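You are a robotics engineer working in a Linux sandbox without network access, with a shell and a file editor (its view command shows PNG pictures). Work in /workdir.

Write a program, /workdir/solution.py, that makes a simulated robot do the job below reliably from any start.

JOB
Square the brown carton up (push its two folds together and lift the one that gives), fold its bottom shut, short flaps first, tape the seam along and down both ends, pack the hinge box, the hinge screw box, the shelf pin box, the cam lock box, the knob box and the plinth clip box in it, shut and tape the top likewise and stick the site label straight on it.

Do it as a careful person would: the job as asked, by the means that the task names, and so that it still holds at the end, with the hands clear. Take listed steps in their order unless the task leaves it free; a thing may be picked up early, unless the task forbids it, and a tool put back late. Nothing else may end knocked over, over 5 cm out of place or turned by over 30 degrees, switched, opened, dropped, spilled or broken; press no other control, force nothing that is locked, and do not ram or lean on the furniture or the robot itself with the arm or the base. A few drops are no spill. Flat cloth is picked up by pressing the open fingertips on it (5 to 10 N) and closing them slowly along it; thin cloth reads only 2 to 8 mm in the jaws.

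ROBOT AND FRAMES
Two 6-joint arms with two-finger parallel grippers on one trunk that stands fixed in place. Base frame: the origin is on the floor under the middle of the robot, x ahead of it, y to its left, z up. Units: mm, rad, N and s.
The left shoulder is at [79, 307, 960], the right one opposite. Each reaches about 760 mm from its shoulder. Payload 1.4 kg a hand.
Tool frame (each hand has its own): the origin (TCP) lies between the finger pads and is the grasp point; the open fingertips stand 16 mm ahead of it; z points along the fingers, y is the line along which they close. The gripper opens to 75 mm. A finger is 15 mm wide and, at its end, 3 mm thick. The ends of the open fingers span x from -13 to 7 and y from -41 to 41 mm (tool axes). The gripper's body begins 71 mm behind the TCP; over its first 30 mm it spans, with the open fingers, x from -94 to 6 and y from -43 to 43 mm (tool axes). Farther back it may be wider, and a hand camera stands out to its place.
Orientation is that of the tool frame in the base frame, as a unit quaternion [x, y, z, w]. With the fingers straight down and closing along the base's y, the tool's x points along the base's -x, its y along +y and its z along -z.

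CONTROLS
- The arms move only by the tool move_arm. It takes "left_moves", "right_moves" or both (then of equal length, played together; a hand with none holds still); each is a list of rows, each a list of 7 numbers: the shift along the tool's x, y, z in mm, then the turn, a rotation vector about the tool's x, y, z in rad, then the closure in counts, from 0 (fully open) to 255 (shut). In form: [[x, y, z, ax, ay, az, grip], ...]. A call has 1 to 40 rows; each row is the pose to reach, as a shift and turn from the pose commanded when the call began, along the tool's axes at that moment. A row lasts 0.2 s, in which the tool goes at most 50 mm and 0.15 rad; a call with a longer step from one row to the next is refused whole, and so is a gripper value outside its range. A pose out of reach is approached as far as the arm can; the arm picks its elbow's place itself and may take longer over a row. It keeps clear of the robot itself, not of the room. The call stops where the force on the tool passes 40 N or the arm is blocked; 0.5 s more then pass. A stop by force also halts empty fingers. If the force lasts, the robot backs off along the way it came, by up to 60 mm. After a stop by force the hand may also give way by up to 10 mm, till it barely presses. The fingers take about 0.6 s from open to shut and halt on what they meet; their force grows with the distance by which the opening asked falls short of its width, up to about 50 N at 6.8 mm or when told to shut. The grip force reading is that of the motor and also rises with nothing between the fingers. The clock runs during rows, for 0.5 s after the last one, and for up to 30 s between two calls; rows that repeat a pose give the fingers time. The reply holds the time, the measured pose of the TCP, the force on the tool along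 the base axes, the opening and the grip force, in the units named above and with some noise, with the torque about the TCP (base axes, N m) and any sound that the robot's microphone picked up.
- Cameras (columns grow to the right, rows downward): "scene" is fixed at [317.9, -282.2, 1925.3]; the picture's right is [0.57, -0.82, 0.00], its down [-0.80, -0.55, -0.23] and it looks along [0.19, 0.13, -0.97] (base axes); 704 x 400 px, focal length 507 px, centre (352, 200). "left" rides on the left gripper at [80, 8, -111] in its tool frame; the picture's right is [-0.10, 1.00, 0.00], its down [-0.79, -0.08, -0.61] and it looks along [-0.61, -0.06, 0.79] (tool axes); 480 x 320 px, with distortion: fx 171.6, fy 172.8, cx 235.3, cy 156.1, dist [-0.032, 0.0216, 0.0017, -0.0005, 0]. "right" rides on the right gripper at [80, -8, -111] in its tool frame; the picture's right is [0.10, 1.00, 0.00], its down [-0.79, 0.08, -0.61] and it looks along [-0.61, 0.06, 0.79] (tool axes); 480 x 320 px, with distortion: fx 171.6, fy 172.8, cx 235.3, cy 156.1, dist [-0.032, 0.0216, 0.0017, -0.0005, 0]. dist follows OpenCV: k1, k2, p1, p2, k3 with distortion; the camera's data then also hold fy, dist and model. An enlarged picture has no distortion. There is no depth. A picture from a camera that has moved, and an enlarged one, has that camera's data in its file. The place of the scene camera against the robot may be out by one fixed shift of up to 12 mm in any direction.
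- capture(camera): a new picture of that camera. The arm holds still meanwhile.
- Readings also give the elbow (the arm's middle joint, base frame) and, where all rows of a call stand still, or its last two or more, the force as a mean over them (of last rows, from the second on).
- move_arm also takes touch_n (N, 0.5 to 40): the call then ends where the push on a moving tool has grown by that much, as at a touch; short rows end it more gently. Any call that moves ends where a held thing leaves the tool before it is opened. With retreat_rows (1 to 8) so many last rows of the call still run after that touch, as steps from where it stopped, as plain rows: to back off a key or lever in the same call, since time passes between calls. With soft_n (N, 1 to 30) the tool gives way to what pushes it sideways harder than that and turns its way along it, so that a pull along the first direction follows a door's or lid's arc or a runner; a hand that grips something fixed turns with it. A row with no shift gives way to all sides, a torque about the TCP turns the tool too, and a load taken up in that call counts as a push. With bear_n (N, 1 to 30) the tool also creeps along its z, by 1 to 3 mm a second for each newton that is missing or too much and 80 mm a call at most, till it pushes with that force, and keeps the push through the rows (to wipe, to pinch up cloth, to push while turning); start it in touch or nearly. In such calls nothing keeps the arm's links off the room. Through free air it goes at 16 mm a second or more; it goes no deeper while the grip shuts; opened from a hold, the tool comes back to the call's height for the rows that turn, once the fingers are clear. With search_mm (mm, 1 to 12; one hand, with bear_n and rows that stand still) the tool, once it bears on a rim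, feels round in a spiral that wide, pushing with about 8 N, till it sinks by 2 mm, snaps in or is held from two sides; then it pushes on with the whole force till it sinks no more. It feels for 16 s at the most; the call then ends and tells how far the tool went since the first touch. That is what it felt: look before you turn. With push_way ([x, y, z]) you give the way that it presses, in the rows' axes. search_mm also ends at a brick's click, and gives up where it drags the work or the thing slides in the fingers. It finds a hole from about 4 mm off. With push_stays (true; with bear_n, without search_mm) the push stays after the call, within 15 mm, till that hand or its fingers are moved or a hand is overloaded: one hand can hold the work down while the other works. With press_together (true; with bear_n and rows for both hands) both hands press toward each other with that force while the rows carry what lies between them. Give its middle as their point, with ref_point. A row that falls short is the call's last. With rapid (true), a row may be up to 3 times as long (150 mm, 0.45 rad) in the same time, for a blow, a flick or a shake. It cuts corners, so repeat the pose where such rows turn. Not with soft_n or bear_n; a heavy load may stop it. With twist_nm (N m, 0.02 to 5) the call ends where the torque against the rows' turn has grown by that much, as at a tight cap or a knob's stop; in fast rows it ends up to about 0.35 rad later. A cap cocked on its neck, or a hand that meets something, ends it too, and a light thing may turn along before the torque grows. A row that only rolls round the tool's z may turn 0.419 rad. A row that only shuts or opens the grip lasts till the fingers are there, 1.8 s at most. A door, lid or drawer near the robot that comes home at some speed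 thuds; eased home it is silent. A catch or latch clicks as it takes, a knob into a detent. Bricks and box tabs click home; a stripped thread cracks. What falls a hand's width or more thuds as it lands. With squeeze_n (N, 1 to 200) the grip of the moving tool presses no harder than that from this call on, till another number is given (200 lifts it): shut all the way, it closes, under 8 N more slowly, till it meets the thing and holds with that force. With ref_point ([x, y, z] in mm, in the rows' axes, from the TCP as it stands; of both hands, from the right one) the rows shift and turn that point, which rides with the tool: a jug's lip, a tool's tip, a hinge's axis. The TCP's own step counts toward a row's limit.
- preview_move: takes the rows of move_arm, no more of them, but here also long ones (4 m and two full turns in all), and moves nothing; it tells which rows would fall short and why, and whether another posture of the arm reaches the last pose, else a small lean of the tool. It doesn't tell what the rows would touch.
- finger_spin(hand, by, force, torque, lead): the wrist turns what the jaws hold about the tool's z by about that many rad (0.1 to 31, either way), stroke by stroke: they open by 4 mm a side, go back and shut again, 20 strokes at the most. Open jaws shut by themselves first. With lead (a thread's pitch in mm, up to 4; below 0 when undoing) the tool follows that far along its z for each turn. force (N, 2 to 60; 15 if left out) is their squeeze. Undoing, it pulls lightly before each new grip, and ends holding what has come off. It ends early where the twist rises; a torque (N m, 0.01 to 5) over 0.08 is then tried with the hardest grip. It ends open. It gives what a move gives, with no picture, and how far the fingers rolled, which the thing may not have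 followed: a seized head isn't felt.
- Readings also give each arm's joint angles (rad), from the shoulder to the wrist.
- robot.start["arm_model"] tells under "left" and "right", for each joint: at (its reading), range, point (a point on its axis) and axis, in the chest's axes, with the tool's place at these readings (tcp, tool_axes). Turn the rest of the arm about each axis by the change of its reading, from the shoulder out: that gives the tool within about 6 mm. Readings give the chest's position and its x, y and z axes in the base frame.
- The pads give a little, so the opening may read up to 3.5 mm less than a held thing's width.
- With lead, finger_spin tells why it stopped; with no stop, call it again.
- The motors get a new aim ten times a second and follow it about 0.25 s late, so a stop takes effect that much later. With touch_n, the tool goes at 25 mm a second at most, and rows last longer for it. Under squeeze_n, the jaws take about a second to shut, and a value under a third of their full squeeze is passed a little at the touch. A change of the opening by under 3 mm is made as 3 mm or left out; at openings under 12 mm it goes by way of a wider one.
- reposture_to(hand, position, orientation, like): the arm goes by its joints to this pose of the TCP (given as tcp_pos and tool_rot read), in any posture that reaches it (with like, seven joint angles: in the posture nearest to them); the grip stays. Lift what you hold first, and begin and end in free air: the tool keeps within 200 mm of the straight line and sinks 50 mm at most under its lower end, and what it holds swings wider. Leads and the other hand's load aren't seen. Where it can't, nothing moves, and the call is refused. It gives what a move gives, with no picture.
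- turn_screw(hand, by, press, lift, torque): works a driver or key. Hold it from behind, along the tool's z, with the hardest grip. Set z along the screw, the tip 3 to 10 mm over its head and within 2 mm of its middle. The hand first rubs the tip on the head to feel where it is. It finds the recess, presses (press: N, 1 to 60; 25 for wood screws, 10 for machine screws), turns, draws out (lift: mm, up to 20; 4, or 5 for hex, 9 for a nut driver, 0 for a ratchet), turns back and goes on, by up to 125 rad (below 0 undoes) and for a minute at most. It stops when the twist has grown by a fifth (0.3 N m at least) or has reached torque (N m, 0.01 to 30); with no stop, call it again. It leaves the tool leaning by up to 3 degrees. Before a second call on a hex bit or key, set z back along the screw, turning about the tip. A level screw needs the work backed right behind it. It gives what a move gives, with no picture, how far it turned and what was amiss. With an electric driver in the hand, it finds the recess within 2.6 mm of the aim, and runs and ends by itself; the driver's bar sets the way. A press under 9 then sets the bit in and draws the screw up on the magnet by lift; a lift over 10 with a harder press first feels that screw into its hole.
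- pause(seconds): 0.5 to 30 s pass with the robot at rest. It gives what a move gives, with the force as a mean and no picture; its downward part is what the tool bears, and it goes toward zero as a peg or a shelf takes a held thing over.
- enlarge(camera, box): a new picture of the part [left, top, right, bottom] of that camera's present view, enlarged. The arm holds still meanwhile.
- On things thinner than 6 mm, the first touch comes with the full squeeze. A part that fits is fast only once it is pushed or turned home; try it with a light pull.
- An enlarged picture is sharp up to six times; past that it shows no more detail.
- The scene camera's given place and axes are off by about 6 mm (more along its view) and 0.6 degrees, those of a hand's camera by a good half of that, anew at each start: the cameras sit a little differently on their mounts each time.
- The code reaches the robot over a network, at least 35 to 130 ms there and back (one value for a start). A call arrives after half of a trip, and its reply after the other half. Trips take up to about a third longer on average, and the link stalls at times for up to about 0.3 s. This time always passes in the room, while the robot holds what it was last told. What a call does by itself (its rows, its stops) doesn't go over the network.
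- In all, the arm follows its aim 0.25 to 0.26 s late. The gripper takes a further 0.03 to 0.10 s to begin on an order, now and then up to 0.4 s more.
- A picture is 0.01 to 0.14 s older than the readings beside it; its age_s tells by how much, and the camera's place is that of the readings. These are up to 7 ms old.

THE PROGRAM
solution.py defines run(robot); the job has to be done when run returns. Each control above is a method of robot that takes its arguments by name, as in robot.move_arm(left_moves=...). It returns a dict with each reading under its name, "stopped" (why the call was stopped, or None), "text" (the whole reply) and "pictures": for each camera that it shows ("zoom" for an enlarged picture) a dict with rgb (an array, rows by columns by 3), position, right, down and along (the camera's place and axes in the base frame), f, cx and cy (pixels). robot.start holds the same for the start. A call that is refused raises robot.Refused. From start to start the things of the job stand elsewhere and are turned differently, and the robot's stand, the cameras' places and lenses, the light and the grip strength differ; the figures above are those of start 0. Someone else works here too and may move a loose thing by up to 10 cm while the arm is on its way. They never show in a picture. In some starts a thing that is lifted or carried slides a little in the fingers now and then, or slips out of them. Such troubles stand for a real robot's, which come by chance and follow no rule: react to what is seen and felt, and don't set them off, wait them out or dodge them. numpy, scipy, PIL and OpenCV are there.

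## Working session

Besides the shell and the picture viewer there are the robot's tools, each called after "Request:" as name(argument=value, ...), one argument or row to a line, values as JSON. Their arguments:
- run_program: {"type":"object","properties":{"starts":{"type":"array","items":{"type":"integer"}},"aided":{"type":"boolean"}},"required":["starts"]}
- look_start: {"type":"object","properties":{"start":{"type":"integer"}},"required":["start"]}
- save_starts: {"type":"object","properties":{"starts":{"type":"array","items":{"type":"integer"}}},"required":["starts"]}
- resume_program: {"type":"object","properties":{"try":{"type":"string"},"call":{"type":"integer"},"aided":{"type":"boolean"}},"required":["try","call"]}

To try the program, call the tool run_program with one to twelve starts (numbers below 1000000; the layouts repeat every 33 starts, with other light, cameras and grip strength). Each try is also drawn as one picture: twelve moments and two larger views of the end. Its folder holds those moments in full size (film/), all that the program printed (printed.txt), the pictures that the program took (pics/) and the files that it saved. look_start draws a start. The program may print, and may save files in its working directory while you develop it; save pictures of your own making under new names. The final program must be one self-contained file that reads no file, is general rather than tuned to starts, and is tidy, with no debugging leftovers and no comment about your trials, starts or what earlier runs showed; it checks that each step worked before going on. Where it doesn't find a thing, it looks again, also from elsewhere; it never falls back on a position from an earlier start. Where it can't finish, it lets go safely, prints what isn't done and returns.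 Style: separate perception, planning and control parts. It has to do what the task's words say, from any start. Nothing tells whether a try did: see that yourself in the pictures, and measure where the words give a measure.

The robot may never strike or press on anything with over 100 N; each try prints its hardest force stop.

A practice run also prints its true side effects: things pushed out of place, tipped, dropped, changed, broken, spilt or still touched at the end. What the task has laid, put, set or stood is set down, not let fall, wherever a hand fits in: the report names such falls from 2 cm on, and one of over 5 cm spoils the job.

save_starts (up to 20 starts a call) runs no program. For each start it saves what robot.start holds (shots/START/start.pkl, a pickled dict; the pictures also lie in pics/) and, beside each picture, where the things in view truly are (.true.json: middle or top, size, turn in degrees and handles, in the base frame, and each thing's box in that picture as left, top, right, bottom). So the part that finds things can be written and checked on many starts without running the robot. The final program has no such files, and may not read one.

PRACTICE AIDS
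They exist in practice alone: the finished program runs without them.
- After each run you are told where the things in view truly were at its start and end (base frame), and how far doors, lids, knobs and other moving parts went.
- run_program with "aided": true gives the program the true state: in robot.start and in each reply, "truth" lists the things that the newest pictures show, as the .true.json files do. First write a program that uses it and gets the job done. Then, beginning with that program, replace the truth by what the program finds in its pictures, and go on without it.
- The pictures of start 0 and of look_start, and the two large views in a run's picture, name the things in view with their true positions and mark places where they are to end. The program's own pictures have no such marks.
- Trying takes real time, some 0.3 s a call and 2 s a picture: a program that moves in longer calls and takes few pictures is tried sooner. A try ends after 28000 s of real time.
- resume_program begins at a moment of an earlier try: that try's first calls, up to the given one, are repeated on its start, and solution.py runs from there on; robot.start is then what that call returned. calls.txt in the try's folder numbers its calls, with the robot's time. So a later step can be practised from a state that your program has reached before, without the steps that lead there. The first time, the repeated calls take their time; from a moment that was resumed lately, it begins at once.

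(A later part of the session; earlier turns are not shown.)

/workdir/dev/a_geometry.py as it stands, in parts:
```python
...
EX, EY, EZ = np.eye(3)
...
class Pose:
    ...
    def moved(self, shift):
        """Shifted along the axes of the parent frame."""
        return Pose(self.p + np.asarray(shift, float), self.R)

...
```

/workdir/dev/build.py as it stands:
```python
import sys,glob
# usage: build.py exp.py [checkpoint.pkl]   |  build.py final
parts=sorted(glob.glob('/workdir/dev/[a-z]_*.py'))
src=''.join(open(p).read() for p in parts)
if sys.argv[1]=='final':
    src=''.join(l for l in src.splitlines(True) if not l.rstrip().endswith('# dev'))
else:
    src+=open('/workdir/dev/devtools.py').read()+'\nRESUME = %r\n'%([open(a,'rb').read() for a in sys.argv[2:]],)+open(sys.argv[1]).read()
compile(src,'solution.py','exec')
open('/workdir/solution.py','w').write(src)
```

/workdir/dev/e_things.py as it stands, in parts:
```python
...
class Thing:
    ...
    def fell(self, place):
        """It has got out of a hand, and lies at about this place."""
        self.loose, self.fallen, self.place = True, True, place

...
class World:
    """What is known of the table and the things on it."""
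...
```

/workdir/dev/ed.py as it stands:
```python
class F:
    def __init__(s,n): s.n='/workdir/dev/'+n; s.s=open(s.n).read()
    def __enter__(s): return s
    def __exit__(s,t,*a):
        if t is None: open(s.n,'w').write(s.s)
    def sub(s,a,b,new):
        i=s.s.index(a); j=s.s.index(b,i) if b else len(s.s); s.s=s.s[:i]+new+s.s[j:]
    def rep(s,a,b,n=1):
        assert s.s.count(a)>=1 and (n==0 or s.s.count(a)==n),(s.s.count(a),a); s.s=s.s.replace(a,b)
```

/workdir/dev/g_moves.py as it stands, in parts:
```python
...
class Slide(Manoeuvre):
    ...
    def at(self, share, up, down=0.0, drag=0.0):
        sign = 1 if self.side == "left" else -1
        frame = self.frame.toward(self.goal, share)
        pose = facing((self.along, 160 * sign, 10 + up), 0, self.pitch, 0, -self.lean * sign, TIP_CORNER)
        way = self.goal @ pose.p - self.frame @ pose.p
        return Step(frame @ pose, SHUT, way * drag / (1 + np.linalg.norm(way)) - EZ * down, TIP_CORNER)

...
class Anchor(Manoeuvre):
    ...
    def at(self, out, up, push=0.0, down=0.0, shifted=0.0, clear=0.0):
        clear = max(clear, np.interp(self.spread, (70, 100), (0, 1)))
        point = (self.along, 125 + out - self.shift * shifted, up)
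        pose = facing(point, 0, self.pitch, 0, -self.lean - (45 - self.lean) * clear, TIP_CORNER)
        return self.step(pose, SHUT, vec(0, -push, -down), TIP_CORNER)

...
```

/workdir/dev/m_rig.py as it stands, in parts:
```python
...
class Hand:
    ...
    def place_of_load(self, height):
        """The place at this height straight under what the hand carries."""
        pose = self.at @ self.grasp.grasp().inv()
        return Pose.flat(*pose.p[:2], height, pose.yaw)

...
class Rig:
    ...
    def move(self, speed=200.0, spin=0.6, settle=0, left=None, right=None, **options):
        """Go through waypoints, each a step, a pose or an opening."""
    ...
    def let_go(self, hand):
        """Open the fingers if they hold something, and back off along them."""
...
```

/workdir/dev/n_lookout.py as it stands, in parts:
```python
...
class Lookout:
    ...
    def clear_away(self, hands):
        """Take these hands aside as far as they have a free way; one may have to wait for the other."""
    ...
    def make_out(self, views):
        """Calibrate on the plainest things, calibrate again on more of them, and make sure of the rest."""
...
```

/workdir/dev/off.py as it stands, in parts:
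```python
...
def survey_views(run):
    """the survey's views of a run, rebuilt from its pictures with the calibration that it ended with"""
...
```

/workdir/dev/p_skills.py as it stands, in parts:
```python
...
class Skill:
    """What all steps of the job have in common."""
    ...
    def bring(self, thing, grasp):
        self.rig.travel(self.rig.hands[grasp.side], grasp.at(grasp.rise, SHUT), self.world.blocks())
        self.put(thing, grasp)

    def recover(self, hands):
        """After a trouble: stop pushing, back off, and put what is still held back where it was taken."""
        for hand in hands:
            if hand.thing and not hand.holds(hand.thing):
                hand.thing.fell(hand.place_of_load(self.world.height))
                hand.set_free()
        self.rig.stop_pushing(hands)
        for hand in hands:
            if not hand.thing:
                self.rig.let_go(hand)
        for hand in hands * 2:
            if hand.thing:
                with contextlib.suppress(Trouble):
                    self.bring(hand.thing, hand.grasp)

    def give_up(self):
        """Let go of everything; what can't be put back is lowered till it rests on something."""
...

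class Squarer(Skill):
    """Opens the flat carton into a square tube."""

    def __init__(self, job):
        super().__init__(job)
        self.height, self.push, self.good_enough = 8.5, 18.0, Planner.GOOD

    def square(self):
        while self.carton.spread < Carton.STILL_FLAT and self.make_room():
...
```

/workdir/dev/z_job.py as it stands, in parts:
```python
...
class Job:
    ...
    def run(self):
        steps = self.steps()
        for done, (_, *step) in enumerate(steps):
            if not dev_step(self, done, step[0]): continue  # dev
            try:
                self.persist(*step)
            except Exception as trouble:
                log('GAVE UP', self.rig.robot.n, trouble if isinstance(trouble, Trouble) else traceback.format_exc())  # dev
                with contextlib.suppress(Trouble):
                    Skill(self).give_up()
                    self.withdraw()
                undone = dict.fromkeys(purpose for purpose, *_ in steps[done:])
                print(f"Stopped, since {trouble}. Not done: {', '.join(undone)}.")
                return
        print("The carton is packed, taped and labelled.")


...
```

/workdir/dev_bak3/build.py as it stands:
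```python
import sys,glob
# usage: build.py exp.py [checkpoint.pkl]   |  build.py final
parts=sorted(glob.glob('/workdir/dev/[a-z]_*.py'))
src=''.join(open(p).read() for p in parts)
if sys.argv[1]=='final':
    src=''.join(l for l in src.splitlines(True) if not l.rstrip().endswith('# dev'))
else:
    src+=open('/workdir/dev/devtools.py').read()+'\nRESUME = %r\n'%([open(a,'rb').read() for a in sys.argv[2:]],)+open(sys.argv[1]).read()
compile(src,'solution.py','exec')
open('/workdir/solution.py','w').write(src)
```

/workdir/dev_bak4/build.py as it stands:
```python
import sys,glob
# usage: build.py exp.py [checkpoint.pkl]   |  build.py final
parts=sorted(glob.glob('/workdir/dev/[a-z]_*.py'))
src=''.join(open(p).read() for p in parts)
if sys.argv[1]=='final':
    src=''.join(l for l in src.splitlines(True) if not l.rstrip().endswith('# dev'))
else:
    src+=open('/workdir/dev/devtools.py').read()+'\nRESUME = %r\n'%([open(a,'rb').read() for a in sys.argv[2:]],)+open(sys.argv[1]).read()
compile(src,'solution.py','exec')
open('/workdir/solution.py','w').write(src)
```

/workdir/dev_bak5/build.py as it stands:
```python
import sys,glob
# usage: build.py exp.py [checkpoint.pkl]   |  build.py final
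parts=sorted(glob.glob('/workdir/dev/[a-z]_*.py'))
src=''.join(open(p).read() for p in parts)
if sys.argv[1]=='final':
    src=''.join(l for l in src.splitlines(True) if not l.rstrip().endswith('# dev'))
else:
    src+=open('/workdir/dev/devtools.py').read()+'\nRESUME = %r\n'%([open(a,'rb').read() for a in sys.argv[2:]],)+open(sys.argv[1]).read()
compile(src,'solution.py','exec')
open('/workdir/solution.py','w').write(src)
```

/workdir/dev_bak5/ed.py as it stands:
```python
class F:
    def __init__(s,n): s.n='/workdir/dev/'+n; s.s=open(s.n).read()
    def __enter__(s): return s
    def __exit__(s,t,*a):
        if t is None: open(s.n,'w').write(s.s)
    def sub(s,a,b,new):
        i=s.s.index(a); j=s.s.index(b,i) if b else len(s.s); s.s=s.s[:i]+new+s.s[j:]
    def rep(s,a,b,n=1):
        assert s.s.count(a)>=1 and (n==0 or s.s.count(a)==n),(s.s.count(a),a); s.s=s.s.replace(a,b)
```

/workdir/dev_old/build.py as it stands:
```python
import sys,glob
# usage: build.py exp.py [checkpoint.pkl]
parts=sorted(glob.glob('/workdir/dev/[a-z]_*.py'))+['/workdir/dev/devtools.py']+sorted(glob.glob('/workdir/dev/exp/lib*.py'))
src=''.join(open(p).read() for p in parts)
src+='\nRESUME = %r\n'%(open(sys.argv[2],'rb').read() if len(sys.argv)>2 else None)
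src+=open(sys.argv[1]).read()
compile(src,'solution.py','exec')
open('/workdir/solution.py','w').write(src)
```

View /tmp/m.png

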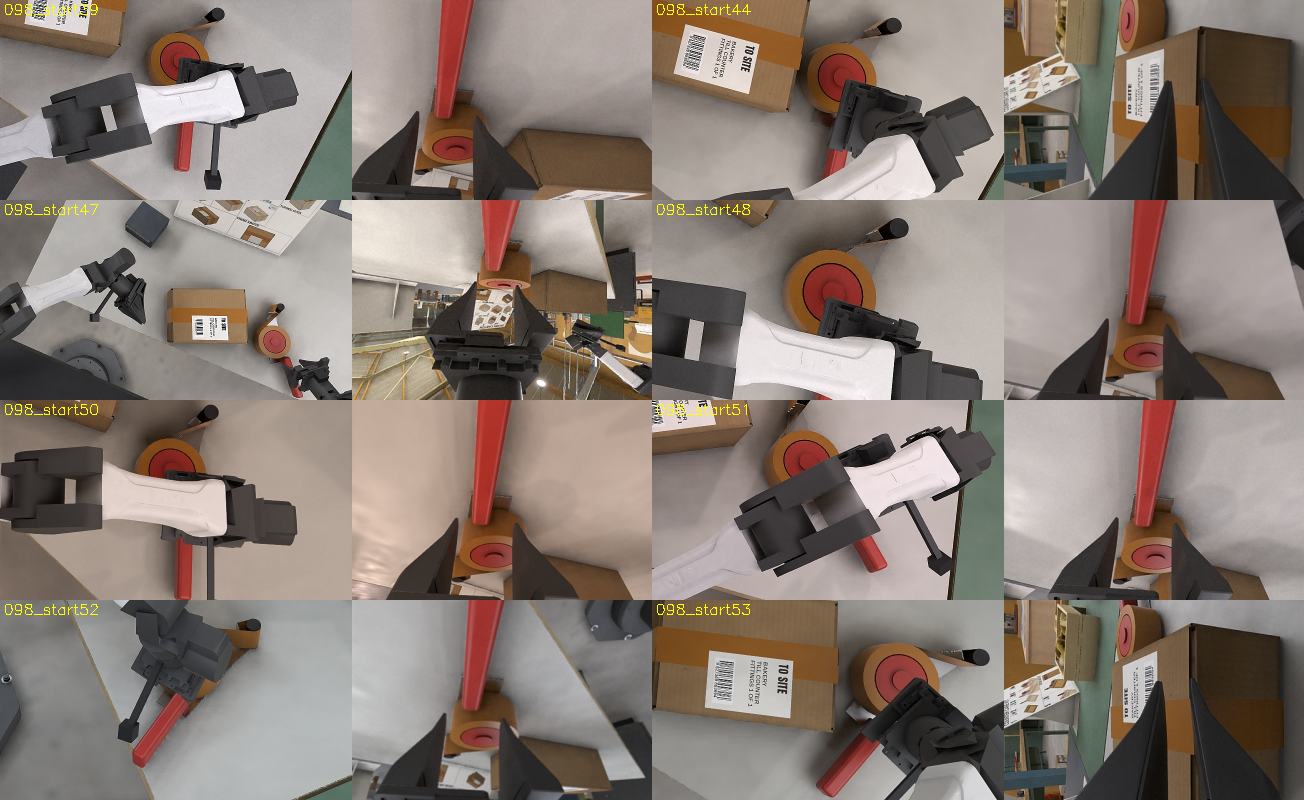

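View /workdir/runs/098_start47/film.png

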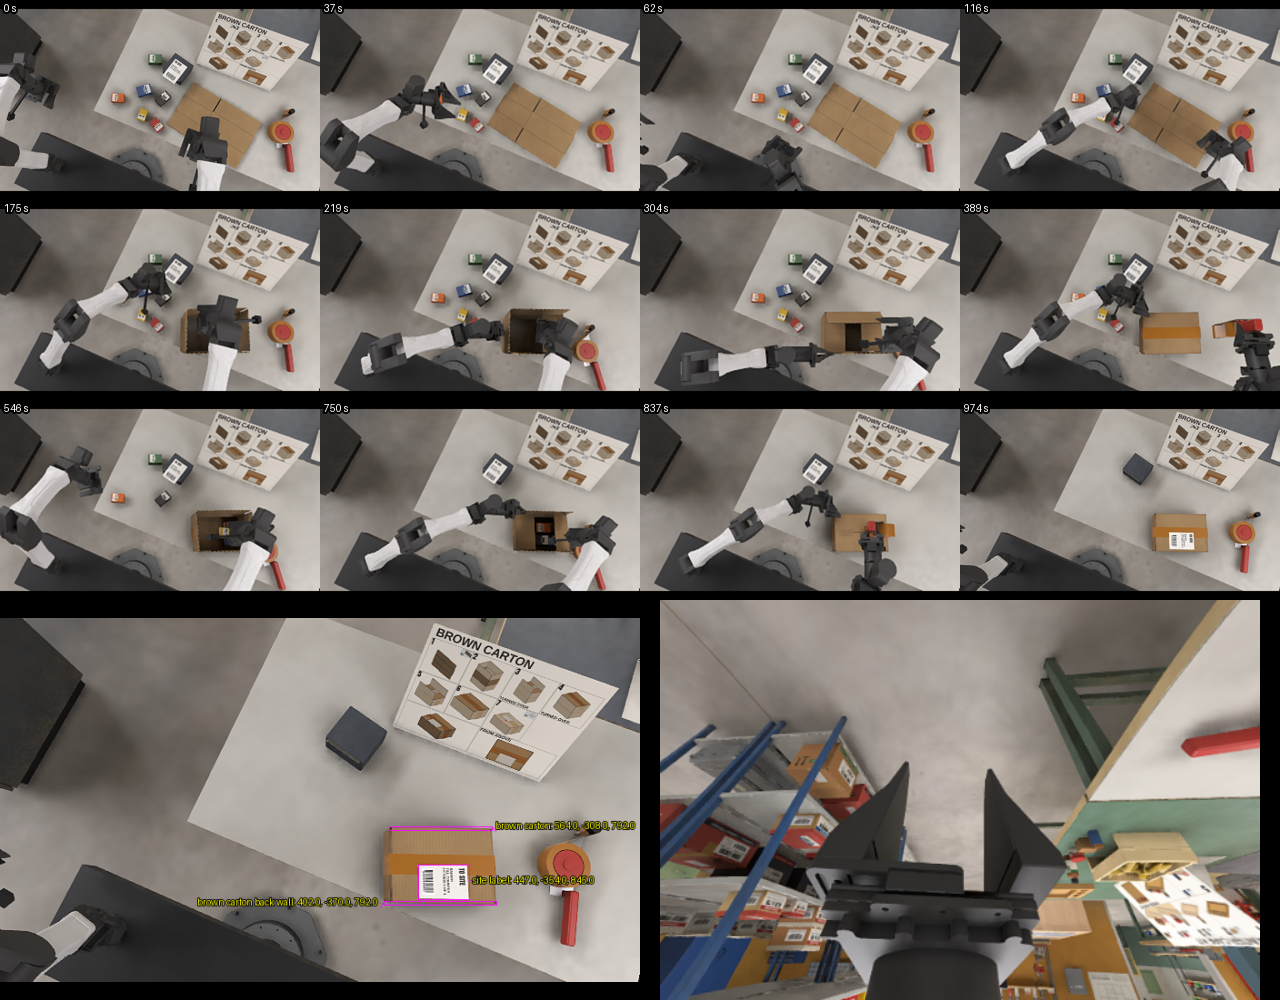

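```bash
cd /workdir; cat ends.py; ls runs/098_start47/film
```

```text
import sys,glob,cv2,numpy as np,os,json
ims=[]
for d in sorted(sum([glob.glob(f'runs/{r}_start*') for r in sys.argv[1:]],[])):
    fs=sorted(glob.glob(d+'/pics/*_zoom.png'),key=lambda f:int(os.path.basename(f).split('_')[0]))
    if len(fs)<12: continue
    last=[cv2.imread(f) for f in fs[-6:]]
    sc=[i for i in last if i.shape[1]>600][:1]; hd=[i for i in last if i.shape[1]<600][:1]
    row=np.hstack([cv2.resize(i,(int(200*w/ h),200),interpolation=cv2.INTER_AREA) for i,(w,h) in zip((sc or hd)+(hd or sc),((704,400),(480,320)))])
    cv2.putText(row,d[5:],(3,14),0,0.5,(0,255,255),1); ims.append(row)
while len(ims)%2: ims.append(ims[0]*0)
cv2.imwrite('/tmp/m.png',np.vstack([np.hstack(ims[k:k+2]) for k in range(0,len(ims),2)]))
00_0s.png
01_37s.png
02_62s.png
03_116s.png
04_175s.png
05_219s.png
06_304s.png
07_389s.png
08_546s.png
09_750s.png
10_837s.png
11_974s.png
```

```bash
cd /workdir/dev; python3 build.py final; cd ..; wc -l solution.py; grep -n -E "# dev|log\(|peek\(|truth|st\(|import" solution.py | grep -v "list(\|dist(\|first(\|cost(\|nearest(" | head -20; awk 'length>120' solution.py | wc -l; python3 -m pyflakes solution.py 2>&1 | head; sed -n 1,150p solution.py
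```

```text
3238 solution.py
8:import collections
9:import contextlib
10:import copy
11:import functools
12:import itertools
13:import math
14:import re
16:import cv2
17:import numpy as np
18:from scipy import ndimage, spatial
19:from scipy.spatial.transform import Rotation
505:        logs = np.log((cv2.GaussianBlur(self.rgb.astype(np.float32), (0, 0), 0.7) + 8) / (self.white + 8))
2981:        hold = self.job.persist(self.take_gun, functools.partial(self.eyes.find, self.gun))
3066:            self.job.persist(self.pack_next, self.look_again, 5)
3076:            self.job.persist(functools.partial(self.eyes.find, box), self.topple)
3103:        stow, = self.job.persist(lambda: self.approach(self.carton, self.planner.stowing(grasp)))
3171:    def persist(self, step, look_again=None, attempts=4):
3226:                self.persist(*step)
0
python3.13: No module named pyflakes
"""Squares up a flat carton, folds and tapes its bottom, packs six boxes, tapes the top and labels it.

Perception fits the outlines of known shapes to the pictures and calibrates arms and cameras on them.
Planning suits each manoeuvre to the arms' reach and the room on the table, and finds free ways.
Control plays the manoeuvres, checks each by sight, feel or sound, and repeats what did not work.
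"""

import collections
import contextlib
import copy
import functools
import itertools
import math
import re

import cv2
import numpy as np
from scipy import ndimage, spatial
from scipy.spatial.transform import Rotation

# ======================================================================================
# Geometry (mm, rad)
# ======================================================================================

EX, EY, EZ = np.eye(3)
SIDES = ("left", "right")
DEG = math.pi / 180
OPEN, SHUT = 75.0, 0.0
TIP, TIP_CORNER, NO_FORCE = np.array([(0, 0, 16), (7, 0, 16), (0, 0, 0)], float)


class Trouble(Exception):
    """A step that could not be done or did not work."""


class Barred(Trouble):
    """A hand has no free way to where it should go."""


def vec(*values):
    return np.array(values, float)


def unit(v):
    v = np.asarray(v, float)
    return v / np.linalg.norm(v)


def turn(axis, angle):
    """Rotation matrix for an angle about an axis."""
    return spun(unit(axis) * angle)


def spun(vector):
    """Rotation matrix for a rotation vector."""
    return cv2.Rodrigues(np.asarray(vector, float))[0]


def rotvec(matrix):
    return Rotation.from_matrix(matrix).as_rotvec()


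def wrap(angle, period=2 * math.pi):
    return (angle + period / 2) % period - period / 2


def other(side):
    return "left" if side == "right" else "right"


class Pose:
    """A rigid frame: origin p and axes R (columns)."""

    def __init__(self, p=(0, 0, 0), R=np.eye(3)):
        self.p = np.array(p, float)
        self.R = np.array(R, float)

    @staticmethod
    def flat(x, y, z, yaw):
        return Pose((x, y, z), turn(EZ, yaw))

    @staticmethod
    def aimed(p, z, x):
        """Frame at p with the given z axis and its x axis as near to x as may be."""
        z = unit(z)
        x = unit(np.asarray(x, float) - z * np.dot(x, z))
        return Pose(p, np.column_stack([x, np.cross(z, x), z]))

    def __matmul__(self, thing):
        if isinstance(thing, Pose):
            return Pose(self.p + self.R @ thing.p, self.R @ thing.R)
        return np.asarray(thing, float) @ self.R.T + self.p

    def inv(self):
        return Pose(-self.R.T @ self.p, self.R.T)

    def moved(self, shift):
        """Shifted along the axes of the parent frame."""
        return Pose(self.p + np.asarray(shift, float), self.R)

    def stepped(self, shift):
        """Shifted along its own axes."""
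        return Pose(self @ shift, self.R)

    def swung(self, point, axis, angle):
        """Turned about a line of the parent frame."""
        R = turn(axis, angle)
        return Pose(point + R @ (self.p - point), R @ self.R)

    def toward(self, goal, share):
        step = spun(rotvec(self.R.T @ goal.R) * share)
        return Pose(self.p + (goal.p - self.p) * share, self.R @ step)

    def gap(self, goal):
        """Distance and angle to another frame."""
        return np.linalg.norm(goal.p - self.p), np.linalg.norm(rotvec(self.R.T @ goal.R))

    @property
    def yaw(self):
        return math.atan2(self.R[1, 0], self.R[0, 0])


def facing(point, heading, pitch, roll=0.0, lean=0.0, part=(0, 0, 0)):
    """The pose that brings a part of a hand to a point; the angles are in degrees.

    At pitch 90 the fingers point down, at roll 0 the camera is underneath, and the lean is a last
    turn about the x axis.
    """
    level = Pose.aimed(point, EX, -EZ).R @ turn(EZ, roll * DEG)
    axes = turn(EX, lean * DEG) @ turn(EZ, heading * DEG) @ turn(EY, pitch * DEG) @ level
    return Pose(point, axes).stepped(np.negative(part))


def ring(radius, count=12):
    angles = np.arange(count) * 2 * math.pi / count
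    return radius * np.column_stack([np.cos(angles), np.sin(angles), np.zeros(count)])


def cuboid(low, high):
    return np.array(list(itertools.product(*zip(low, high))), float)


# A waypoint of a hand: its pose, its opening, and the force that a part of it exerts there.
Step = collections.namedtuple("Step", "pose opening force part", defaults=(None, NO_FORCE, TIP))

# What a hand carries, in its tool frame: balls that cover it, its weight and its centre of mass.
Load = collections.namedtuple("Load", "balls weight balance", defaults=(np.zeros((0, 4)), 0.0, TIP))


class Arm:
```

```bash
cd /workdir; sed -n '/^class Fork/,/^class Stroke/p' solution.py; sed -n '/def bend_short_flaps/,/def long_flap(/p' solution.py
```

```text
class Fork(Manoeuvre):
    """The open right hand on the right fold: one pad pushes it, and the other finger keeps the top wall down."""

    choices = dict(pitch=(88, 80, 72, 64, 56))
    LEAN = 14.0
    PAD_END = vec(7, -OPEN / 2, 16)
    drop = FULL_DROP = OPEN * sin(LEAN)

    @staticmethod
    def force(spread):
        """Sideways and upward: the push toward the other fold that bends the walls at this angle."""
        torque = np.interp(spread, (30, 45), (560, 450))
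        return vec(240 + 170 * cos(spread), -170 * sin(spread)) * torque / (170 * 240 * sin(spread))

    def at(self, y, z, push=0.0, lift=0.0):
        pose = facing((self.along - 7, y, z), 0, self.pitch, 0, self.LEAN, self.PAD_END)
        return self.step(pose, OPEN, vec(0, push, lift), self.PAD_END)

    def on(self, spread, effort=1.0, shifted=0.0, off=0.0, down=0.0):
        push, lift = self.force(spread) * effort
        y = -123 - 170 * cos(spread) + self.drop * min(sin(self.LEAN), cos(spread) / sin(spread)) - self.shift * shifted
        return self.at(y - min(off, 15), 6 + 170 * sin(spread) - self.drop + off, push, lift - down)

    def seated(self, tool, spread):
        """The same manoeuvre for a fingertip that has come to sit this far below the fold."""
        height = (self.frame.inv() @ tool @ self.PAD_END)[2]
        return self.varied(drop=np.clip(6 + 170 * sin(spread) - height, 0, self.FULL_DROP))

    def entry(self):
        if self.spread < Carton.STILL_FLAT / DEG:
            return [self.at(-306, 60), self.at(-306, 8)]
        return [self.on(self.spread, 0, off=off) for off in (50, 8)]

    def outline(self):
        return [*self.entry(), self.on(max(self.spread, 45)), self.on(75), self.on(75, shifted=1),
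                self.on(145, shifted=1), self.on(85, 0, 1, 50)]


class StandUp(Manoeuvre):
    """Hooks the lying carton's upper flap, pinches it, carries the carton to a goal and tips it onto its far end.

    The frame and the goal lie on the edge that it tips over.
    """

    choices = dict(hook=(30, 35, 40, 45), hang=(80, 75, 70, 65), roll=(90, -90))

    def at(self, share, tilt, pitch, opening, slack=0.0, up=0.0, back=0.0):
        edge = self.frame.toward(self.goal, share).moved(EZ * up)
        flap_end = edge @ tilted((0, 0, 0), EY, tilt) @ tilted((-self.length, 0, 174), EY, pitch - tilt)
        return Step(flap_end @ facing((22 - back, 0, slack), 0, 0, self.roll), opening)

    def entry(self):
        return [self.at(0, 0, self.hook, 70, slack, back=back) for slack, back in ((-8, 28), (22, 0))]

    def raised(self):
        """The tilt at which the flap is pinched: well before the carton would topple by itself."""
        return min(self.hook, self.length / 6.6)

    def hooking(self):
        return [self.at(0, self.raised() * share, self.hook, opening, slack)
                for share, opening, slack in ((0.33, 56, 24), (0.66, 42, 18), (1, 26, 10))]

    def pinch(self):
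        return self.at(0, self.raised(), self.hook, SHUT)

    def carrying(self):
        tilts = {share: self.hook + (self.hang - self.hook) * share for share in (0.1, 0.25, 0.5, 0.75, 1)}
        return [self.at(share, tilt, tilt, SHUT, up=16) for share, tilt in tilts.items()]

    def tipping(self):
        rows = *[(self.hang, SHUT)] * 3, *[(self.hang, 24)] * 4, (82, 36), (85, 50)
        return [self.at(1, tilt, self.hang, opening) for tilt, opening in rows]

    def leaving(self):
        return self.at(1, 85, self.hang, 50, back=60)

    def outline(self):
        return [*self.entry(), self.pinch(), *self.carrying()[2::2], self.tipping()[-1], self.leaving()]


class Drag(Manoeuvre):
    """The right hand pinches the upright near flap from above and draws the carton to a goal.

    Both frames lie on the crease.
    """

    choices, along, angle = dict(pitch=(90, 75, 60, 50)), 0.0, 0.0

    def at(self, share, back, opening):
        pose = tilted((0, 0, 0), EY, self.angle) @ facing((0, self.along, 64), -90, self.pitch, part=EZ * back)
        return Step(self.frame.toward(self.goal, share) @ pose, opening)

    def outline(self):
        return [self.at(0, 55, 45), self.at(0, 0, 45), self.at(1, 0, 45), self.at(1, 55, 45)]


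class EndDrag(Drag):
    """The same with the left hand at the end of the flap, bent by any angle; the left flap has to be down."""

    side, choices, along = "left", dict(pitch=(5, 12, 20)), 103.0


class RightFlap(Manoeuvre):
    """The right hand pinches the right flap, bends it and pushes it down; the frame lies on its crease."""

    choices = dict(pitch=(75, 68, 61))
    REACH = 54.0

    def on(self, angle, lean, opening, reach=REACH, off=2.0, force=NO_FORCE):
        point = (-5, reach * sin(angle) - off * cos(angle), reach * cos(angle) + off * sin(angle))
        tip = vec(0, -max(opening, 4) / 2, 16)
        pose = facing(point, 0, self.pitch, 0, -lean, tip)
        return self.step(pose, opening, force, pose.inv() @ (-5, 0, 0) if opening == SHUT else tip)

    def entry(self):
        return [self.on(0, 0, 50, reach, 25) for reach in (108, self.REACH)]

    def bending(self):
        return [self.on(angle, angle, SHUT, force=-EZ * down) for angle, down in ((10, 6), (25, 6), (40, 5), (52, 3))]

    def pushing(self):
        rows = ((54, 52, 12, 2), (54, 52, 25, 3), (54, 52, 40, 4), (54, 52, 50, 5),
                (65, 30, 50, 7), (80, 10, 50, 8), (104, 0, 50, 8))
        return [self.on(angle, lean, opening, force=vec(0, 0.7 * cos(angle), -sin(angle)) * push)
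                for angle, lean, opening, push in rows]

    def leaving(self):
        return [self.on(75, 0, 50), self.on(35, 0, 50, 75), self.on(20, 0, 50, 105)]

    def outline(self):
        return [*self.entry(), self.bending()[-1], self.pushing()[-1], *self.leaving()]


class LeftFlap(Manoeuvre):
    """The left fingertips fold the left flap, then back its wall; the frame lies on its crease."""

    side, choices = "left", dict(pitch=(42, 35, 28, 21), heading=(-85, -75))
    FOLDING = ((-4, 65, 0, 0), (12, 63, 4, 1), (35, 57, 4.5, 2.5), (55, 42, 3.5, 4), (64, 20, 1.5, 5), (62, 0, 0, 6))

    def at(self, inward, up, push=0.0, down=0.0):
        pitch = np.interp(inward, (35, 60), (min(25, self.pitch), self.pitch))
        return self.step(facing((0, -inward, up), self.heading, pitch), SHUT, vec(0, -push, -down))

    def folding(self):
        """Rows of how far inward and up the fingertips are, and how hard they push inward and down."""
        return [*self.FOLDING, (60, 6 - 60 * sin(self.pitch - 6), -1, 6)]

    def backing(self):
        return [self.at(-30, -15), self.at(-5, -15)]

    def rising(self):
        return [self.at(-18, 0), self.at(-18, 65)]

    def leaving(self):
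        return [self.at(60, 20), self.at(40, 50), self.at(-30, 50)]

    def outline(self):
        return [*self.backing(), *self.rising(), *(self.at(*row) for row in self.folding()[2:])]


class Straddle(Manoeuvre):
    """Astride a short wall, the right hand squeezes its flap so far in that it stays down.

    The frame lies on the crease, and inward is the sign of the way along y into the carton.
    """

    choices = dict(pitch=(80, 73, 66, 59))
    # inward, up, opening, downward force
    SQUEEZING = ((40, 26, 70, 1), (44, 0, 70, 6), (38, -24, 66, 8),
                 (36, -26, 42, 8), (24, -28, 28, 7), (14, -28, 17, 5))
    LEAVING = ((25, -26, 40, 0), (38, -20, 70, 0), (40, 10, 70, 0), (36, 100, 70, 0))

    def at(self, inward, up, opening, down=0.0, push=0.0):
        tip = vec(0, self.inward * opening / 2, 16)
        pose = facing((-8, self.inward * inward, up), 0, self.pitch - max(up, 0) / 7, 0, 18 * self.inward, tip)
        return self.step(pose, opening, vec(0, push, -down), tip)

    def entry(self):
        return [self.at(*row) for row in (self.LEAVING[-1], *self.SQUEEZING[:2])]

    def bracing(self, push=0.0):
        """Holds the flap in, which keeps the walls square, and backs the wall against the other hand."""
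        return self.at(42, -22, 52, 8, push)

    def outline(self):
        return [self.at(*row) for row in (self.LEAVING[-1], self.SQUEEZING[2], self.SQUEEZING[-1])]


class HoldDown(Manoeuvre):
    """The shut right hand, turned along the seam, keeps the right flap down; the frame lies on its crease."""

    choices = dict(slant=(8, 14, 20), pitch=(100, 92, 84))

    def at(self, up, down=0.0):
        pose = tilted((self.slant - 22, 52 - up / 3, up), EY, -self.slant) @ facing((0, 0, 0), -90, self.pitch)
        return self.step(pose, SHUT, -EZ * down)

    def outline(self):
        return [self.at(60), self.at(0, 4), self.at(100)]


class FarFlap(Manoeuvre):
    """The left hand pinches the end of the far flap and creases it; the frame lies on the crease."""

    side, choices = "left", dict(pitch=(12, 20, 4, 28))
    inward, end, grip, way_out = -1, 38, vec(0, 99, 68), 50

    def at(self, angle, opening=SHUT, down=0.0, out=0.0):
        pose = tilted((0, 0, 0), EY, angle * self.inward) @ facing(self.grip + EY * out, -90, self.pitch)
        return self.step(pose, opening, -EZ * down, NO_FORCE)

    def bending(self, start, end):
        return [self.at(angle, down=10) for angle in np.linspace(start, end, 7)]

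    def outline(self):
        return [self.at(self.start, 40, out=55), self.at(self.start, down=10), self.at(80, down=10),
                self.at(self.end, 20, out=self.way_out)]


class NearFlap(FarFlap):
    """The same for the near flap, with the hand level so that its heel passes the creased far flap."""

    choices = dict(pitch=(1, 5))
    inward, end, grip, way_out = 1, 72, vec(0, 107, 66), 72


class Clasp(Manoeuvre):
    """The open right hand comes down on the long flaps, one fingertip on each."""

    choices = dict(pitch=(90, 84, 78, 72), roll=(90, -90), along=(-68, -80))
    slant = 1 / 6

    def at(self, up, force=0.0, opening=OPEN):
        pose = facing((min(up, 48) * self.slant, self.along, up + 2), 0, self.pitch - up / 10, self.roll, part=TIP)
        return self.step(pose, opening, -EZ * force)

    def outline(self):
        return [self.at(100), self.at(48), self.at(0, 19, 45)]


class Press(Manoeuvre):
    """The left hand presses both long flaps shut, so near their middle that the gun can't tilt the carton."""

    side = "left"

    def at(self, up, force=0.0):
        return self.step(facing((0, 46, up + 2), -75, 20, part=TIP_CORNER), 40, -EZ * force, TIP_CORNER)

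    def outline(self):
        return [self.at(40), self.at(0), self.at(0, 18)]


class Steady(Manoeuvre):
    """Astride the far edge of the shut flaps, the open left hand holds the carton still."""

    side, choices = "left", dict(heading=(-112, -105, -118, -98), pitch=(8, 13, 20, 27))
    CORNER = vec(7, -OPEN / 2, 16)

    def at(self, up, force=0.0):
        pose = facing((64 + min(up, 11), 93, up + 2), self.heading, self.pitch, -60, part=self.CORNER)
        return self.step(pose, OPEN, -EZ * force, self.CORNER)

    def entry(self):
        press = Press(self.frame)
        return [press.at(0, 5), press.at(25), self.step(facing((60, 100, 52), -85, 15, part=TIP_CORNER), OPEN),
                self.at(60), self.at(10), self.at(0), self.at(0, 18)]

    def outline(self):
        return [self.at(0, 18)]

    def reaches(self):
        return [self.at(60)]


class Stroke(Manoeuvre):
    def bend_short_flaps(self):
        right, left = self.approach(self.carton, self.plan(RightFlap, Carton.RIGHT), self.plan(LeftFlap, Carton.LEFT))
        straddle = self.plan(Straddle, Carton.RIGHT, inward=1)
        self.rig.move(100, left=left.backing(), right=right.entry())
        self.pinch(self.right, right.on(0, 0, SHUT), 25, right.entry()[:1])
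        self.rig.move(60, 0.4, right=right.bending())
        self.rig.move(60, settle=3, right=right.pushing())
        self.rig.move(80, right=[*right.leaving(), *straddle.entry(), straddle.bracing()])
        self.rig.move(100, left=left.rising())
        rows = left.folding()
        self.rig.move(60, settle=3, left=[left.at(*row) for row in rows],
                      right=[straddle.bracing(row[2]) for row in rows])
        self.rig.move(100, left=left.leaving(), right=straddle.bracing())
        if not self.carton.other_end_shut:
            self.rig.move(30, settle=5, right=[straddle.at(*row) for row in Straddle.SQUEEZING[3:]])
        self.rig.move(100, right=[straddle.at(*row) for row in Straddle.LEAVING])
        self.carton.flaps = vec(64, 64 if self.carton.other_end_shut else 82, 0, 0) * DEG
        self.look_at_carton(4, (10, 10, 3, 3))

    def tuck_left_flap(self):
        """Overbend the left flap so that it stays down by itself."""
        straddle, = self.approach(self.carton, self.plan(Straddle, Carton.LEFT, inward=-1))
        self.rig.move(80, right=[straddle.at(*row) for row in Straddle.SQUEEZING[:3]])
        self.rig.move(30, settle=5, right=[straddle.at(*row) for row in Straddle.SQUEEZING[3:]])
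        self.rig.move(100, right=[straddle.at(*row) for row in Straddle.LEAVING])
        self.carton.flaps[Carton.LEFT] = 82 * DEG
        self.look_at_carton(4, (10, 3, 3, 3))

    def long_flap(self, kind, which):
```

```bash
cd /workdir/dev; export OMP_NUM_THREADS=1; python3 - <<'E'
exec(open('/workdir/dev/ed.py').read())
with F('p_skills.py') as f:
    f.sub('''        for hand in hands:
            if not hand.thing:
                self.rig.let_go(hand)
''','class Squarer(Skill):','''        empty = [hand for hand in hands if not hand.thing]
        for hand in empty:
            self.rig.let_go(hand)
        for hand in hands:
            if hand.thing:
                self.put_back(hand, empty)

    def put_back(self, hand, idle_hands):
        """Put what a hand holds where it was taken, or else lower it till it rests on something."""
        for _ in range(2):
            with contextlib.suppress(Trouble):
                self.bring(hand.thing, hand.grasp)
            if not hand.thing:
                return
            self.eyes.clear_away(idle_hands)
        with contextlib.suppress(Trouble):
            drop = hand.at.p[2] - self.world.height - 25
            self.rig.move(25, touch_n=12, **{hand.side: hand.at.moved(-EZ * drop)})
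        hand.thing.fell(hand.place_of_load(self.world.height))
        self.rig.let_go(hand)


''')
with F('z_job.py') as f:
    f.rep('Skill(self).give_up()','Skill(self).recover(self.rig.hands.values())')
E
cat > /tmp/t8.py <<'E'
exec(open('/workdir/dev/off.py').read())
import resource
job,V=survey_views('/workdir/runs/098_start47'); print(resource.getrusage(0).ru_maxrss/1e3)
job.world=job.eyes.world=World(); t=time.time()
import io,contextlib
with contextlib.redirect_stdout(io.StringIO()): job.eyes.make_out(V)
print(resource.getrusage(0).ru_maxrss/1e3,time.time()-t)
E
cd /tmp; python3 /tmp/t8.py; free -m; nproc
```

```text
113.1
367.28 10.158556938171387
               total        used        free      shared  buff/cache   available
Mem:            3984         396        2824          13        1017        3588
Swap:              0           0           0
1
```

```bash
cd /workdir/dev; cat f_calibration.py; sed -n '/^class View/,/^def fit_shape/p' d_vision.py
```

```text
# ======================================================================================
# Perception: bringing the cameras and the arms into agreement
# ======================================================================================

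class Calibration:
    """Finds the errors of both arms and the scene camera that make all views show the things alike.

    The unknowns, each in units of its expected spread, are the arms' errors, the scene camera's
    drift, the table's height, the things' places, and a little play of its own for every view.
    """

    def __init__(self, arms, views, things, earlier=None):
        self.arms, self.views, self.things = arms, views, things
        self.first_places = [thing.place for thing in things]
        spreads = {side: Arm.ERROR_SPREAD for side in SIDES}
        spreads.update(scene=np.repeat((0.7 * DEG, 9.0), 3), height=vec(8.0))
        spreads.update({thing: vec(40, 40, 0.1) for thing in things})
        spreads.update({view: np.repeat((0.1 * DEG, 0.8), 3) / (1 if view.camera in SIDES else 30) for view in views})
        ends = np.cumsum([len(spread) for spread in spreads.values()])
        self.slots = {key: slice(end - len(spread), end) for (key, spread), end in zip(spreads.items(), ends)}
        self.spread = np.concatenate(list(spreads.values()))
        self.values = np.zeros(len(self.spread))
        for key in (*SIDES, "scene", "height") if earlier else ():
            self.values[self.slots[key]] = earlier.values[earlier.slots[key]]
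        self.evidence = {(view, thing): np.float16(thing.evidence(view)) for view in views for thing in things}
        self.twists, self.drift, self.height = {}, Pose(), TABLE_HEIGHT

    def solve(self, rough_reaches):
        """Returns, for each hand, the number of its views that agree well with the result."""
        self.apply()
        for half in rough_reaches:
            self.improve([self.rough_marks(view, thing, half) for view, thing in self.evidence], 6.0)
        for reach in (12, 7, 4, 3):
            pairs = [self.fine_marks(view, thing, reach) for view, thing in self.evidence]
            self.improve(pairs, max(1.0, reach / 4))
        close = collections.Counter()
        for pair in pairs:
            close[pair[0]] += np.sum(np.abs(self.equations(*pair)[1]) < 1.5)
        return {side: sum(view.camera == side and count > 60 for view, count in close.items()) for side in SIDES}

    def apply(self):
        self.height = TABLE_HEIGHT + self.values[self.slots["height"]][0]
        for side in SIDES:
            self.arms[side].set_errors(self.values[self.slots[side]])
        for thing, place in zip(self.things, self.first_places):
            x, y, yaw = self.values[self.slots[thing]]
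            thing.place = Pose.flat(place.p[0] + x, place.p[1] + y, self.height, place.yaw + yaw)
        for view in self.views:
            if view.camera in SIDES:
                pose, self.twists[view] = self.arms[view.camera].camera(view.read, view.told)
            else:
                pose = displaced(view.told, self.values[self.slots["scene"]])
                self.drift = pose @ view.told.inv()
                self.twists[view] = frame_twists(Pose(pose.p))
            view.pose = pose @ displaced(Pose(), self.values[self.slots[view]])

    def rough_marks(self, view, thing, half):
        """Where a search finds the middle of a thing, as two marks; none if it isn't plain to see."""
        middle, count = np.vstack(thing.solids()).mean(0), 0
        found = thing.place
        if view.sees(thing.place @ middle):
            score, found = search_shape([(view, self.evidence[view, thing])], thing.solids(), thing.place.p,
                                        (half, half), [thing.place.yaw], thing.grid)[0]
            count = 2 * (score > 0.4)
        normals = np.eye(2)[:count] * view.mm_per_pixel(thing.place @ middle)
        return view, thing, np.tile(middle, (count, 1)), normals, np.tile(view.project(found @ middle), (count, 1))

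    def fine_marks(self, view, thing, reach):
        solids = thing.solids()
        marks = Marks(view, self.evidence[view, thing], [thing.place @ solid for solid in solids], reach, thing.spacing)
        strong = marks.strong
        return view, thing, marks.points(np.vstack(solids))[strong], marks.normals[strong], marks.found[strong]

    def equations(self, view, thing, own_points, normals, found):
        """How the marks' misses change with each unknown, and the misses."""
        points = thing.place @ own_points
        local = view.pose.inv() @ points
        flat = normals * view.f / local[:, 2:]
        ways = np.column_stack([flat, -np.sum(flat * local[:, :2], 1) / local[:, 2]]) @ view.pose.R.T
        wrenches = np.hstack([np.cross(points, ways), ways])
        slopes = np.zeros((len(points), len(self.values)))
        slopes[:, self.slots[view.camera]] = -wrenches @ self.twists[view].T
        slopes[:, self.slots[view]] = -wrenches @ frame_twists(view.pose).T
        slopes[:, self.slots[thing]] = wrenches @ frame_twists(Pose(thing.place.p))[[3, 4, 2]].T
        slopes[:, self.slots["height"]] = ways[:, 2:]
        return slopes * self.spread, np.sum((view.project(points) - found) * normals, 1)

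    def improve(self, pairs, tolerance):
        slopes, misses = zip(*(self.equations(*pair) for pair in pairs))
        step, _ = robust_step(np.vstack(slopes), np.concatenate(misses), self.values / self.spread, tolerance)
        self.values = self.values + step * self.spread
        self.apply()
class View:
    """A picture with its camera; white is the colour that the table has in it."""

    def __init__(self, picture, camera="scene", read=None):
        self.camera, self.read = camera, read
        self.rgb = np.ascontiguousarray(picture["rgb"], np.uint8)
        axes = np.column_stack([picture["right"], picture["down"], picture["along"]])
        self.pose = self.told = Pose(picture["position"], Rotation.from_matrix(axes).as_matrix())
        self.f = vec(picture["f"], picture.get("fy", picture["f"]))
        self.centre = vec(picture["cx"], picture["cy"]) - 0.5
        self.size = vec(self.rgb.shape[1], self.rgb.shape[0])
        self.white = vec(150, 150, 150)
        self.hidden = np.zeros(self.rgb.shape[:2], np.float32)

    def project(self, points):
        local = self.pose.inv() @ points
        return self.centre + self.f * local[..., :2] / np.maximum(local[..., 2:], 10.0)

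    def mm_per_pixel(self, points):
        return np.maximum((points - self.pose.p) @ self.pose.R[:, 2], 10.0) / self.f[0]

    def sees(self, point):
        return (self.pose.inv() @ point)[2] > 60 and sample(self.hidden, [[self.project(point)]], 1.0)[0, 0] < 0.5

    def rays(self, pixels):
        flat = (np.asarray(pixels, float) - self.centre) / self.f
        return np.concatenate([flat, np.ones(flat.shape[:-1] + (1,))], -1) @ self.pose.R.T

    def at_height(self, pixels, z):
        rays = self.rays(pixels)
        return self.pose.p + rays * (z - self.pose.p[2]) / rays[..., 2:]

    def box_round(self, points):
        """The part of the picture, in its own proportions, that holds these points."""
        pixels = self.project(np.asarray(points, float))
        low, high = np.clip(pixels.min(0), 0, self.size), np.clip(pixels.max(0), 0, self.size)
        half = self.size / 2 * float(np.clip(((high - low) / self.size).max(), 1 / 6, 1))
        middle = np.clip((low + high) / 2, half, self.size - half)
        return np.concatenate([middle - half, middle + half]).round()

    def hide(self, parts, margin):
        """Mark as not seen what the hull of each group of balls covers."""
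        for balls in parts:
            ahead = balls[(self.pose.inv() @ balls[:, :3])[:, 2] > balls[:, 3]]
            rims = [Pose.aimed(ball[:3], ball[:3] - self.pose.p, self.pose.R[:, 0]) @ ring(ball[3] + margin)
                    for ball in ahead]
            if rims:
                fill_hull(self.hidden, self.project(np.vstack(rims)))

    def tone(self):
        """Redness, blueness and lightness against the table."""
        logs = np.log((cv2.GaussianBlur(self.rgb.astype(np.float32), (0, 0), 0.7) + 8) / (self.white + 8))
        return logs[..., 0] - logs[..., 1], logs[..., 2] - logs[..., 1], logs[..., 1]

    def likeness(self, *colours):
        """From 0 to 1: how much each pixel looks like one of these colours."""
        red, blue, light = self.tone
        found = []
        for colour in colours:
            grey = ramp(np.hypot(red, blue), 0.2, 0.1)
            if colour == "black":
                found.append(grey * ramp(light, -0.5, -0.9))
            elif colour == "white":
                found.append(grey * ramp(light, 0.0, 0.25))
            else:
                against = (red + 1j * blue) / complex(*COLOURS[colour])
                found.append(ramp(against.real, 0.25, 0.75) * ramp(against.real, 1.9, 1.5)
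                             * ramp(np.abs(np.angle(against)), 0.4, 0.2))
        return np.max(found, 0).astype(np.float32)


COLOURS = {"brown": (0.19, -0.26), "blue": (-0.2, 0.34), "red": (0.69, -0.06), "yellow": (0.165, -0.83),
           "green": (-0.245, -0.235), "orange": (0.54, -0.44), "amber": (0.385, -0.67), "scarlet": (0.94, -0.08)}


def ramp(values, none, full):
    return np.clip((values - none) / (full - none), 0, 1)


def fill_hull(image, pixels, value=1.0):
    corners = np.clip(np.round(pixels * 8), -1e5, 1e5).astype(np.int32)
    cv2.fillConvexPoly(image, cv2.convexHull(corners), value, shift=3)


def sample(image, pixels, outside=0.0):
    """The image's values at a table of pixel places."""
    image, pixels = np.asarray(image, np.float32), np.asarray(pixels, np.float32)
    return cv2.remap(image, pixels[..., 0], pixels[..., 1], cv2.INTER_LINEAR, borderValue=outside)


def plane_grid(frame, half, step):
    """Points of a frame's xy plane: rows follow y and columns x."""
    x, y = np.meshgrid(*(np.arange(-round(h / step), round(h / step) + 1) * step for h in half))
    return frame @ np.stack([x, y, np.zeros_like(x)], -1)


def layers(solids):
    """Convex solids cut into a few level layers: the height of each, and the outlines in it."""
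    clouds = [np.vstack([(solid[:, None] * share + solid * (1 - share)).reshape(-1, 3) for share in (0, 0.2, 0.4)])
              for solid in solids]
    low, high = np.vstack(solids)[:, 2].min() - 0.1, np.vstack(solids)[:, 2].max() + 0.1
    bounds = np.linspace(low, high, 1 + int(np.clip((high - low) / 12, 1, 6)))
    for bottom, top in zip(bounds, bounds[1:]):
        parts = [cloud[(cloud[:, 2] >= bottom) & (cloud[:, 2] <= top), :2] for cloud in clouds]
        yield (bottom + top) / 2, [cv2.convexHull(part.astype(np.float32))[:, 0] for part in parts if len(part)]


def search_shape(sights, solids, centre, half, yaws, step):
    """Scored level frames, best first, at which the solids cover much evidence and have little round them."""
    span = int(np.linalg.norm(np.vstack(solids)[:, :2], axis=1).max() / step) + 5
    scores = []
    for height, outlines in layers(solids):
        points = plane_grid(Pose(centre + EZ * height), np.add(half, span * step), step)
        votes = voters = 0
        for view, evidence in sights:
            pixels = view.project(points)
            seen = 1 - sample(view.hidden, pixels, 1.0)
            votes, voters = votes + seen * (sample(evidence, pixels) - 0.4), voters + seen
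        votes = votes / np.maximum(voters, max(1.0, len(sights) / 3))
        scores.append([])
        for yaw in yaws:
            inside = np.zeros((2 * span + 1,) * 2, np.float32)
            for outline in outlines:
                fill_hull(inside, outline @ turn(EZ, yaw)[:2, :2].T / step + span)
            around = cv2.dilate(inside, np.ones((7, 7), np.uint8)) - inside
            kernel = inside / max(inside.sum(), 1) - 0.5 * around / max(around.sum(), 1)
            scores[-1].append(cv2.filter2D(votes, -1, kernel, borderType=cv2.BORDER_CONSTANT)[span:-span, span:-span])
    found = []
    for yaw, table in zip(yaws, np.mean(scores, 0)):
        _, score, _, place = cv2.minMaxLoc(table)
        shift = (place - (vec(*table.shape[::-1]) - 1) / 2) * step
        found.append((score, Pose.flat(*(centre[:2] + shift), centre[2], yaw)))
    return sorted(found, key=lambda entry: -entry[0])


class Marks:
    """Points along the outline of convex solids, and where the evidence ends near each of them."""

    def __init__(self, view, evidence, solids, reach, spacing):
        self.view = view
        corners = np.vstack(solids)
        pixels, cover = view.project(corners), np.zeros_like(view.hidden)
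        ends, shares, first = [(0, 1)], [0.5], 0
        for solid in solids:
            own = pixels[first:first + len(solid)]
            fill_hull(cover, own)
            hull = cv2.convexHull(own.astype(np.float32), returnPoints=False)[:, 0] + first
            for a, b in zip(hull, np.roll(hull, -1)):
                length = np.linalg.norm(pixels[b] - pixels[a]) * view.mm_per_pixel(corners[a])
                count = min(round(length / spacing), 60)
                ends += [(a, b)] * count
                shares += [(k + 0.5) / count for k in range(count)]
            first += len(solid)
        self.ends, self.shares = np.array(ends), np.array(shares)[:, None]
        points = self.points(corners)
        along = pixels[self.ends[:, 1]] - pixels[self.ends[:, 0]]
        normals = along[:, ::-1] * (1, -1) / (np.linalg.norm(along, axis=1, keepdims=True) + 1e-9)
        marks, scale = view.project(points), view.mm_per_pixel(points)[:, None]
        offsets = np.arange(-reach - 4, reach + 4.1, 0.5)
        lines = marks[:, None] + (normals / scale)[:, None] * offsets[:, None]
        covered = sample(view.hidden, lines, 1.0) > 0.1
        keep = (sample(cover, (marks + 2.5 * normals)[None])[0] < 0.5) & (scale[:, 0] * view.f[0] > 40)
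        keep &= ~covered[:, np.abs(offsets) <= 3].any(1) & (np.arange(len(keep)) > 0)
        falls = -ndimage.gaussian_filter1d(sample(evidence, lines), 2.5, axis=1, order=1) * 6.3
        falls[ndimage.maximum_filter1d(covered, 9, axis=1)] = 0
        peaks = falls * (falls == ndimage.maximum_filter1d(falls, 5, axis=1))
        best = np.argmax(peaks * (1 - 0.5 * np.abs(offsets) / (reach + 2)), axis=1)[keep]
        crest = np.maximum(falls[keep] - 0.7 * falls[keep, best, None], 1e-9)
        crest = crest * (np.abs(offsets - offsets[best, None]) < 3)
        self.ends, self.shares, self.normals = self.ends[keep], self.shares[keep], (normals * scale)[keep]
        self.found = np.sum(lines[keep] * crest[..., None], 1) / crest.sum(1, keepdims=True)
        self.strong = falls[keep, best] > 0.25

    def points(self, corners):
        return corners[self.ends[:, 0]] * (1 - self.shares) + corners[self.ends[:, 1]] * self.shares

    def misses(self, corners):
        """How many millimetres the outline of these corners lies outside each clear edge."""
        return np.sum((self.view.project(self.points(corners)) - self.found) * self.normals, 1)[self.strong]


Fit = collections.namedtuple("Fit", "values agreement spread")


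def fit_shape(sights, solids_of, values, leeway, reaches=(10, 5, 3), spacing=8.0):
```

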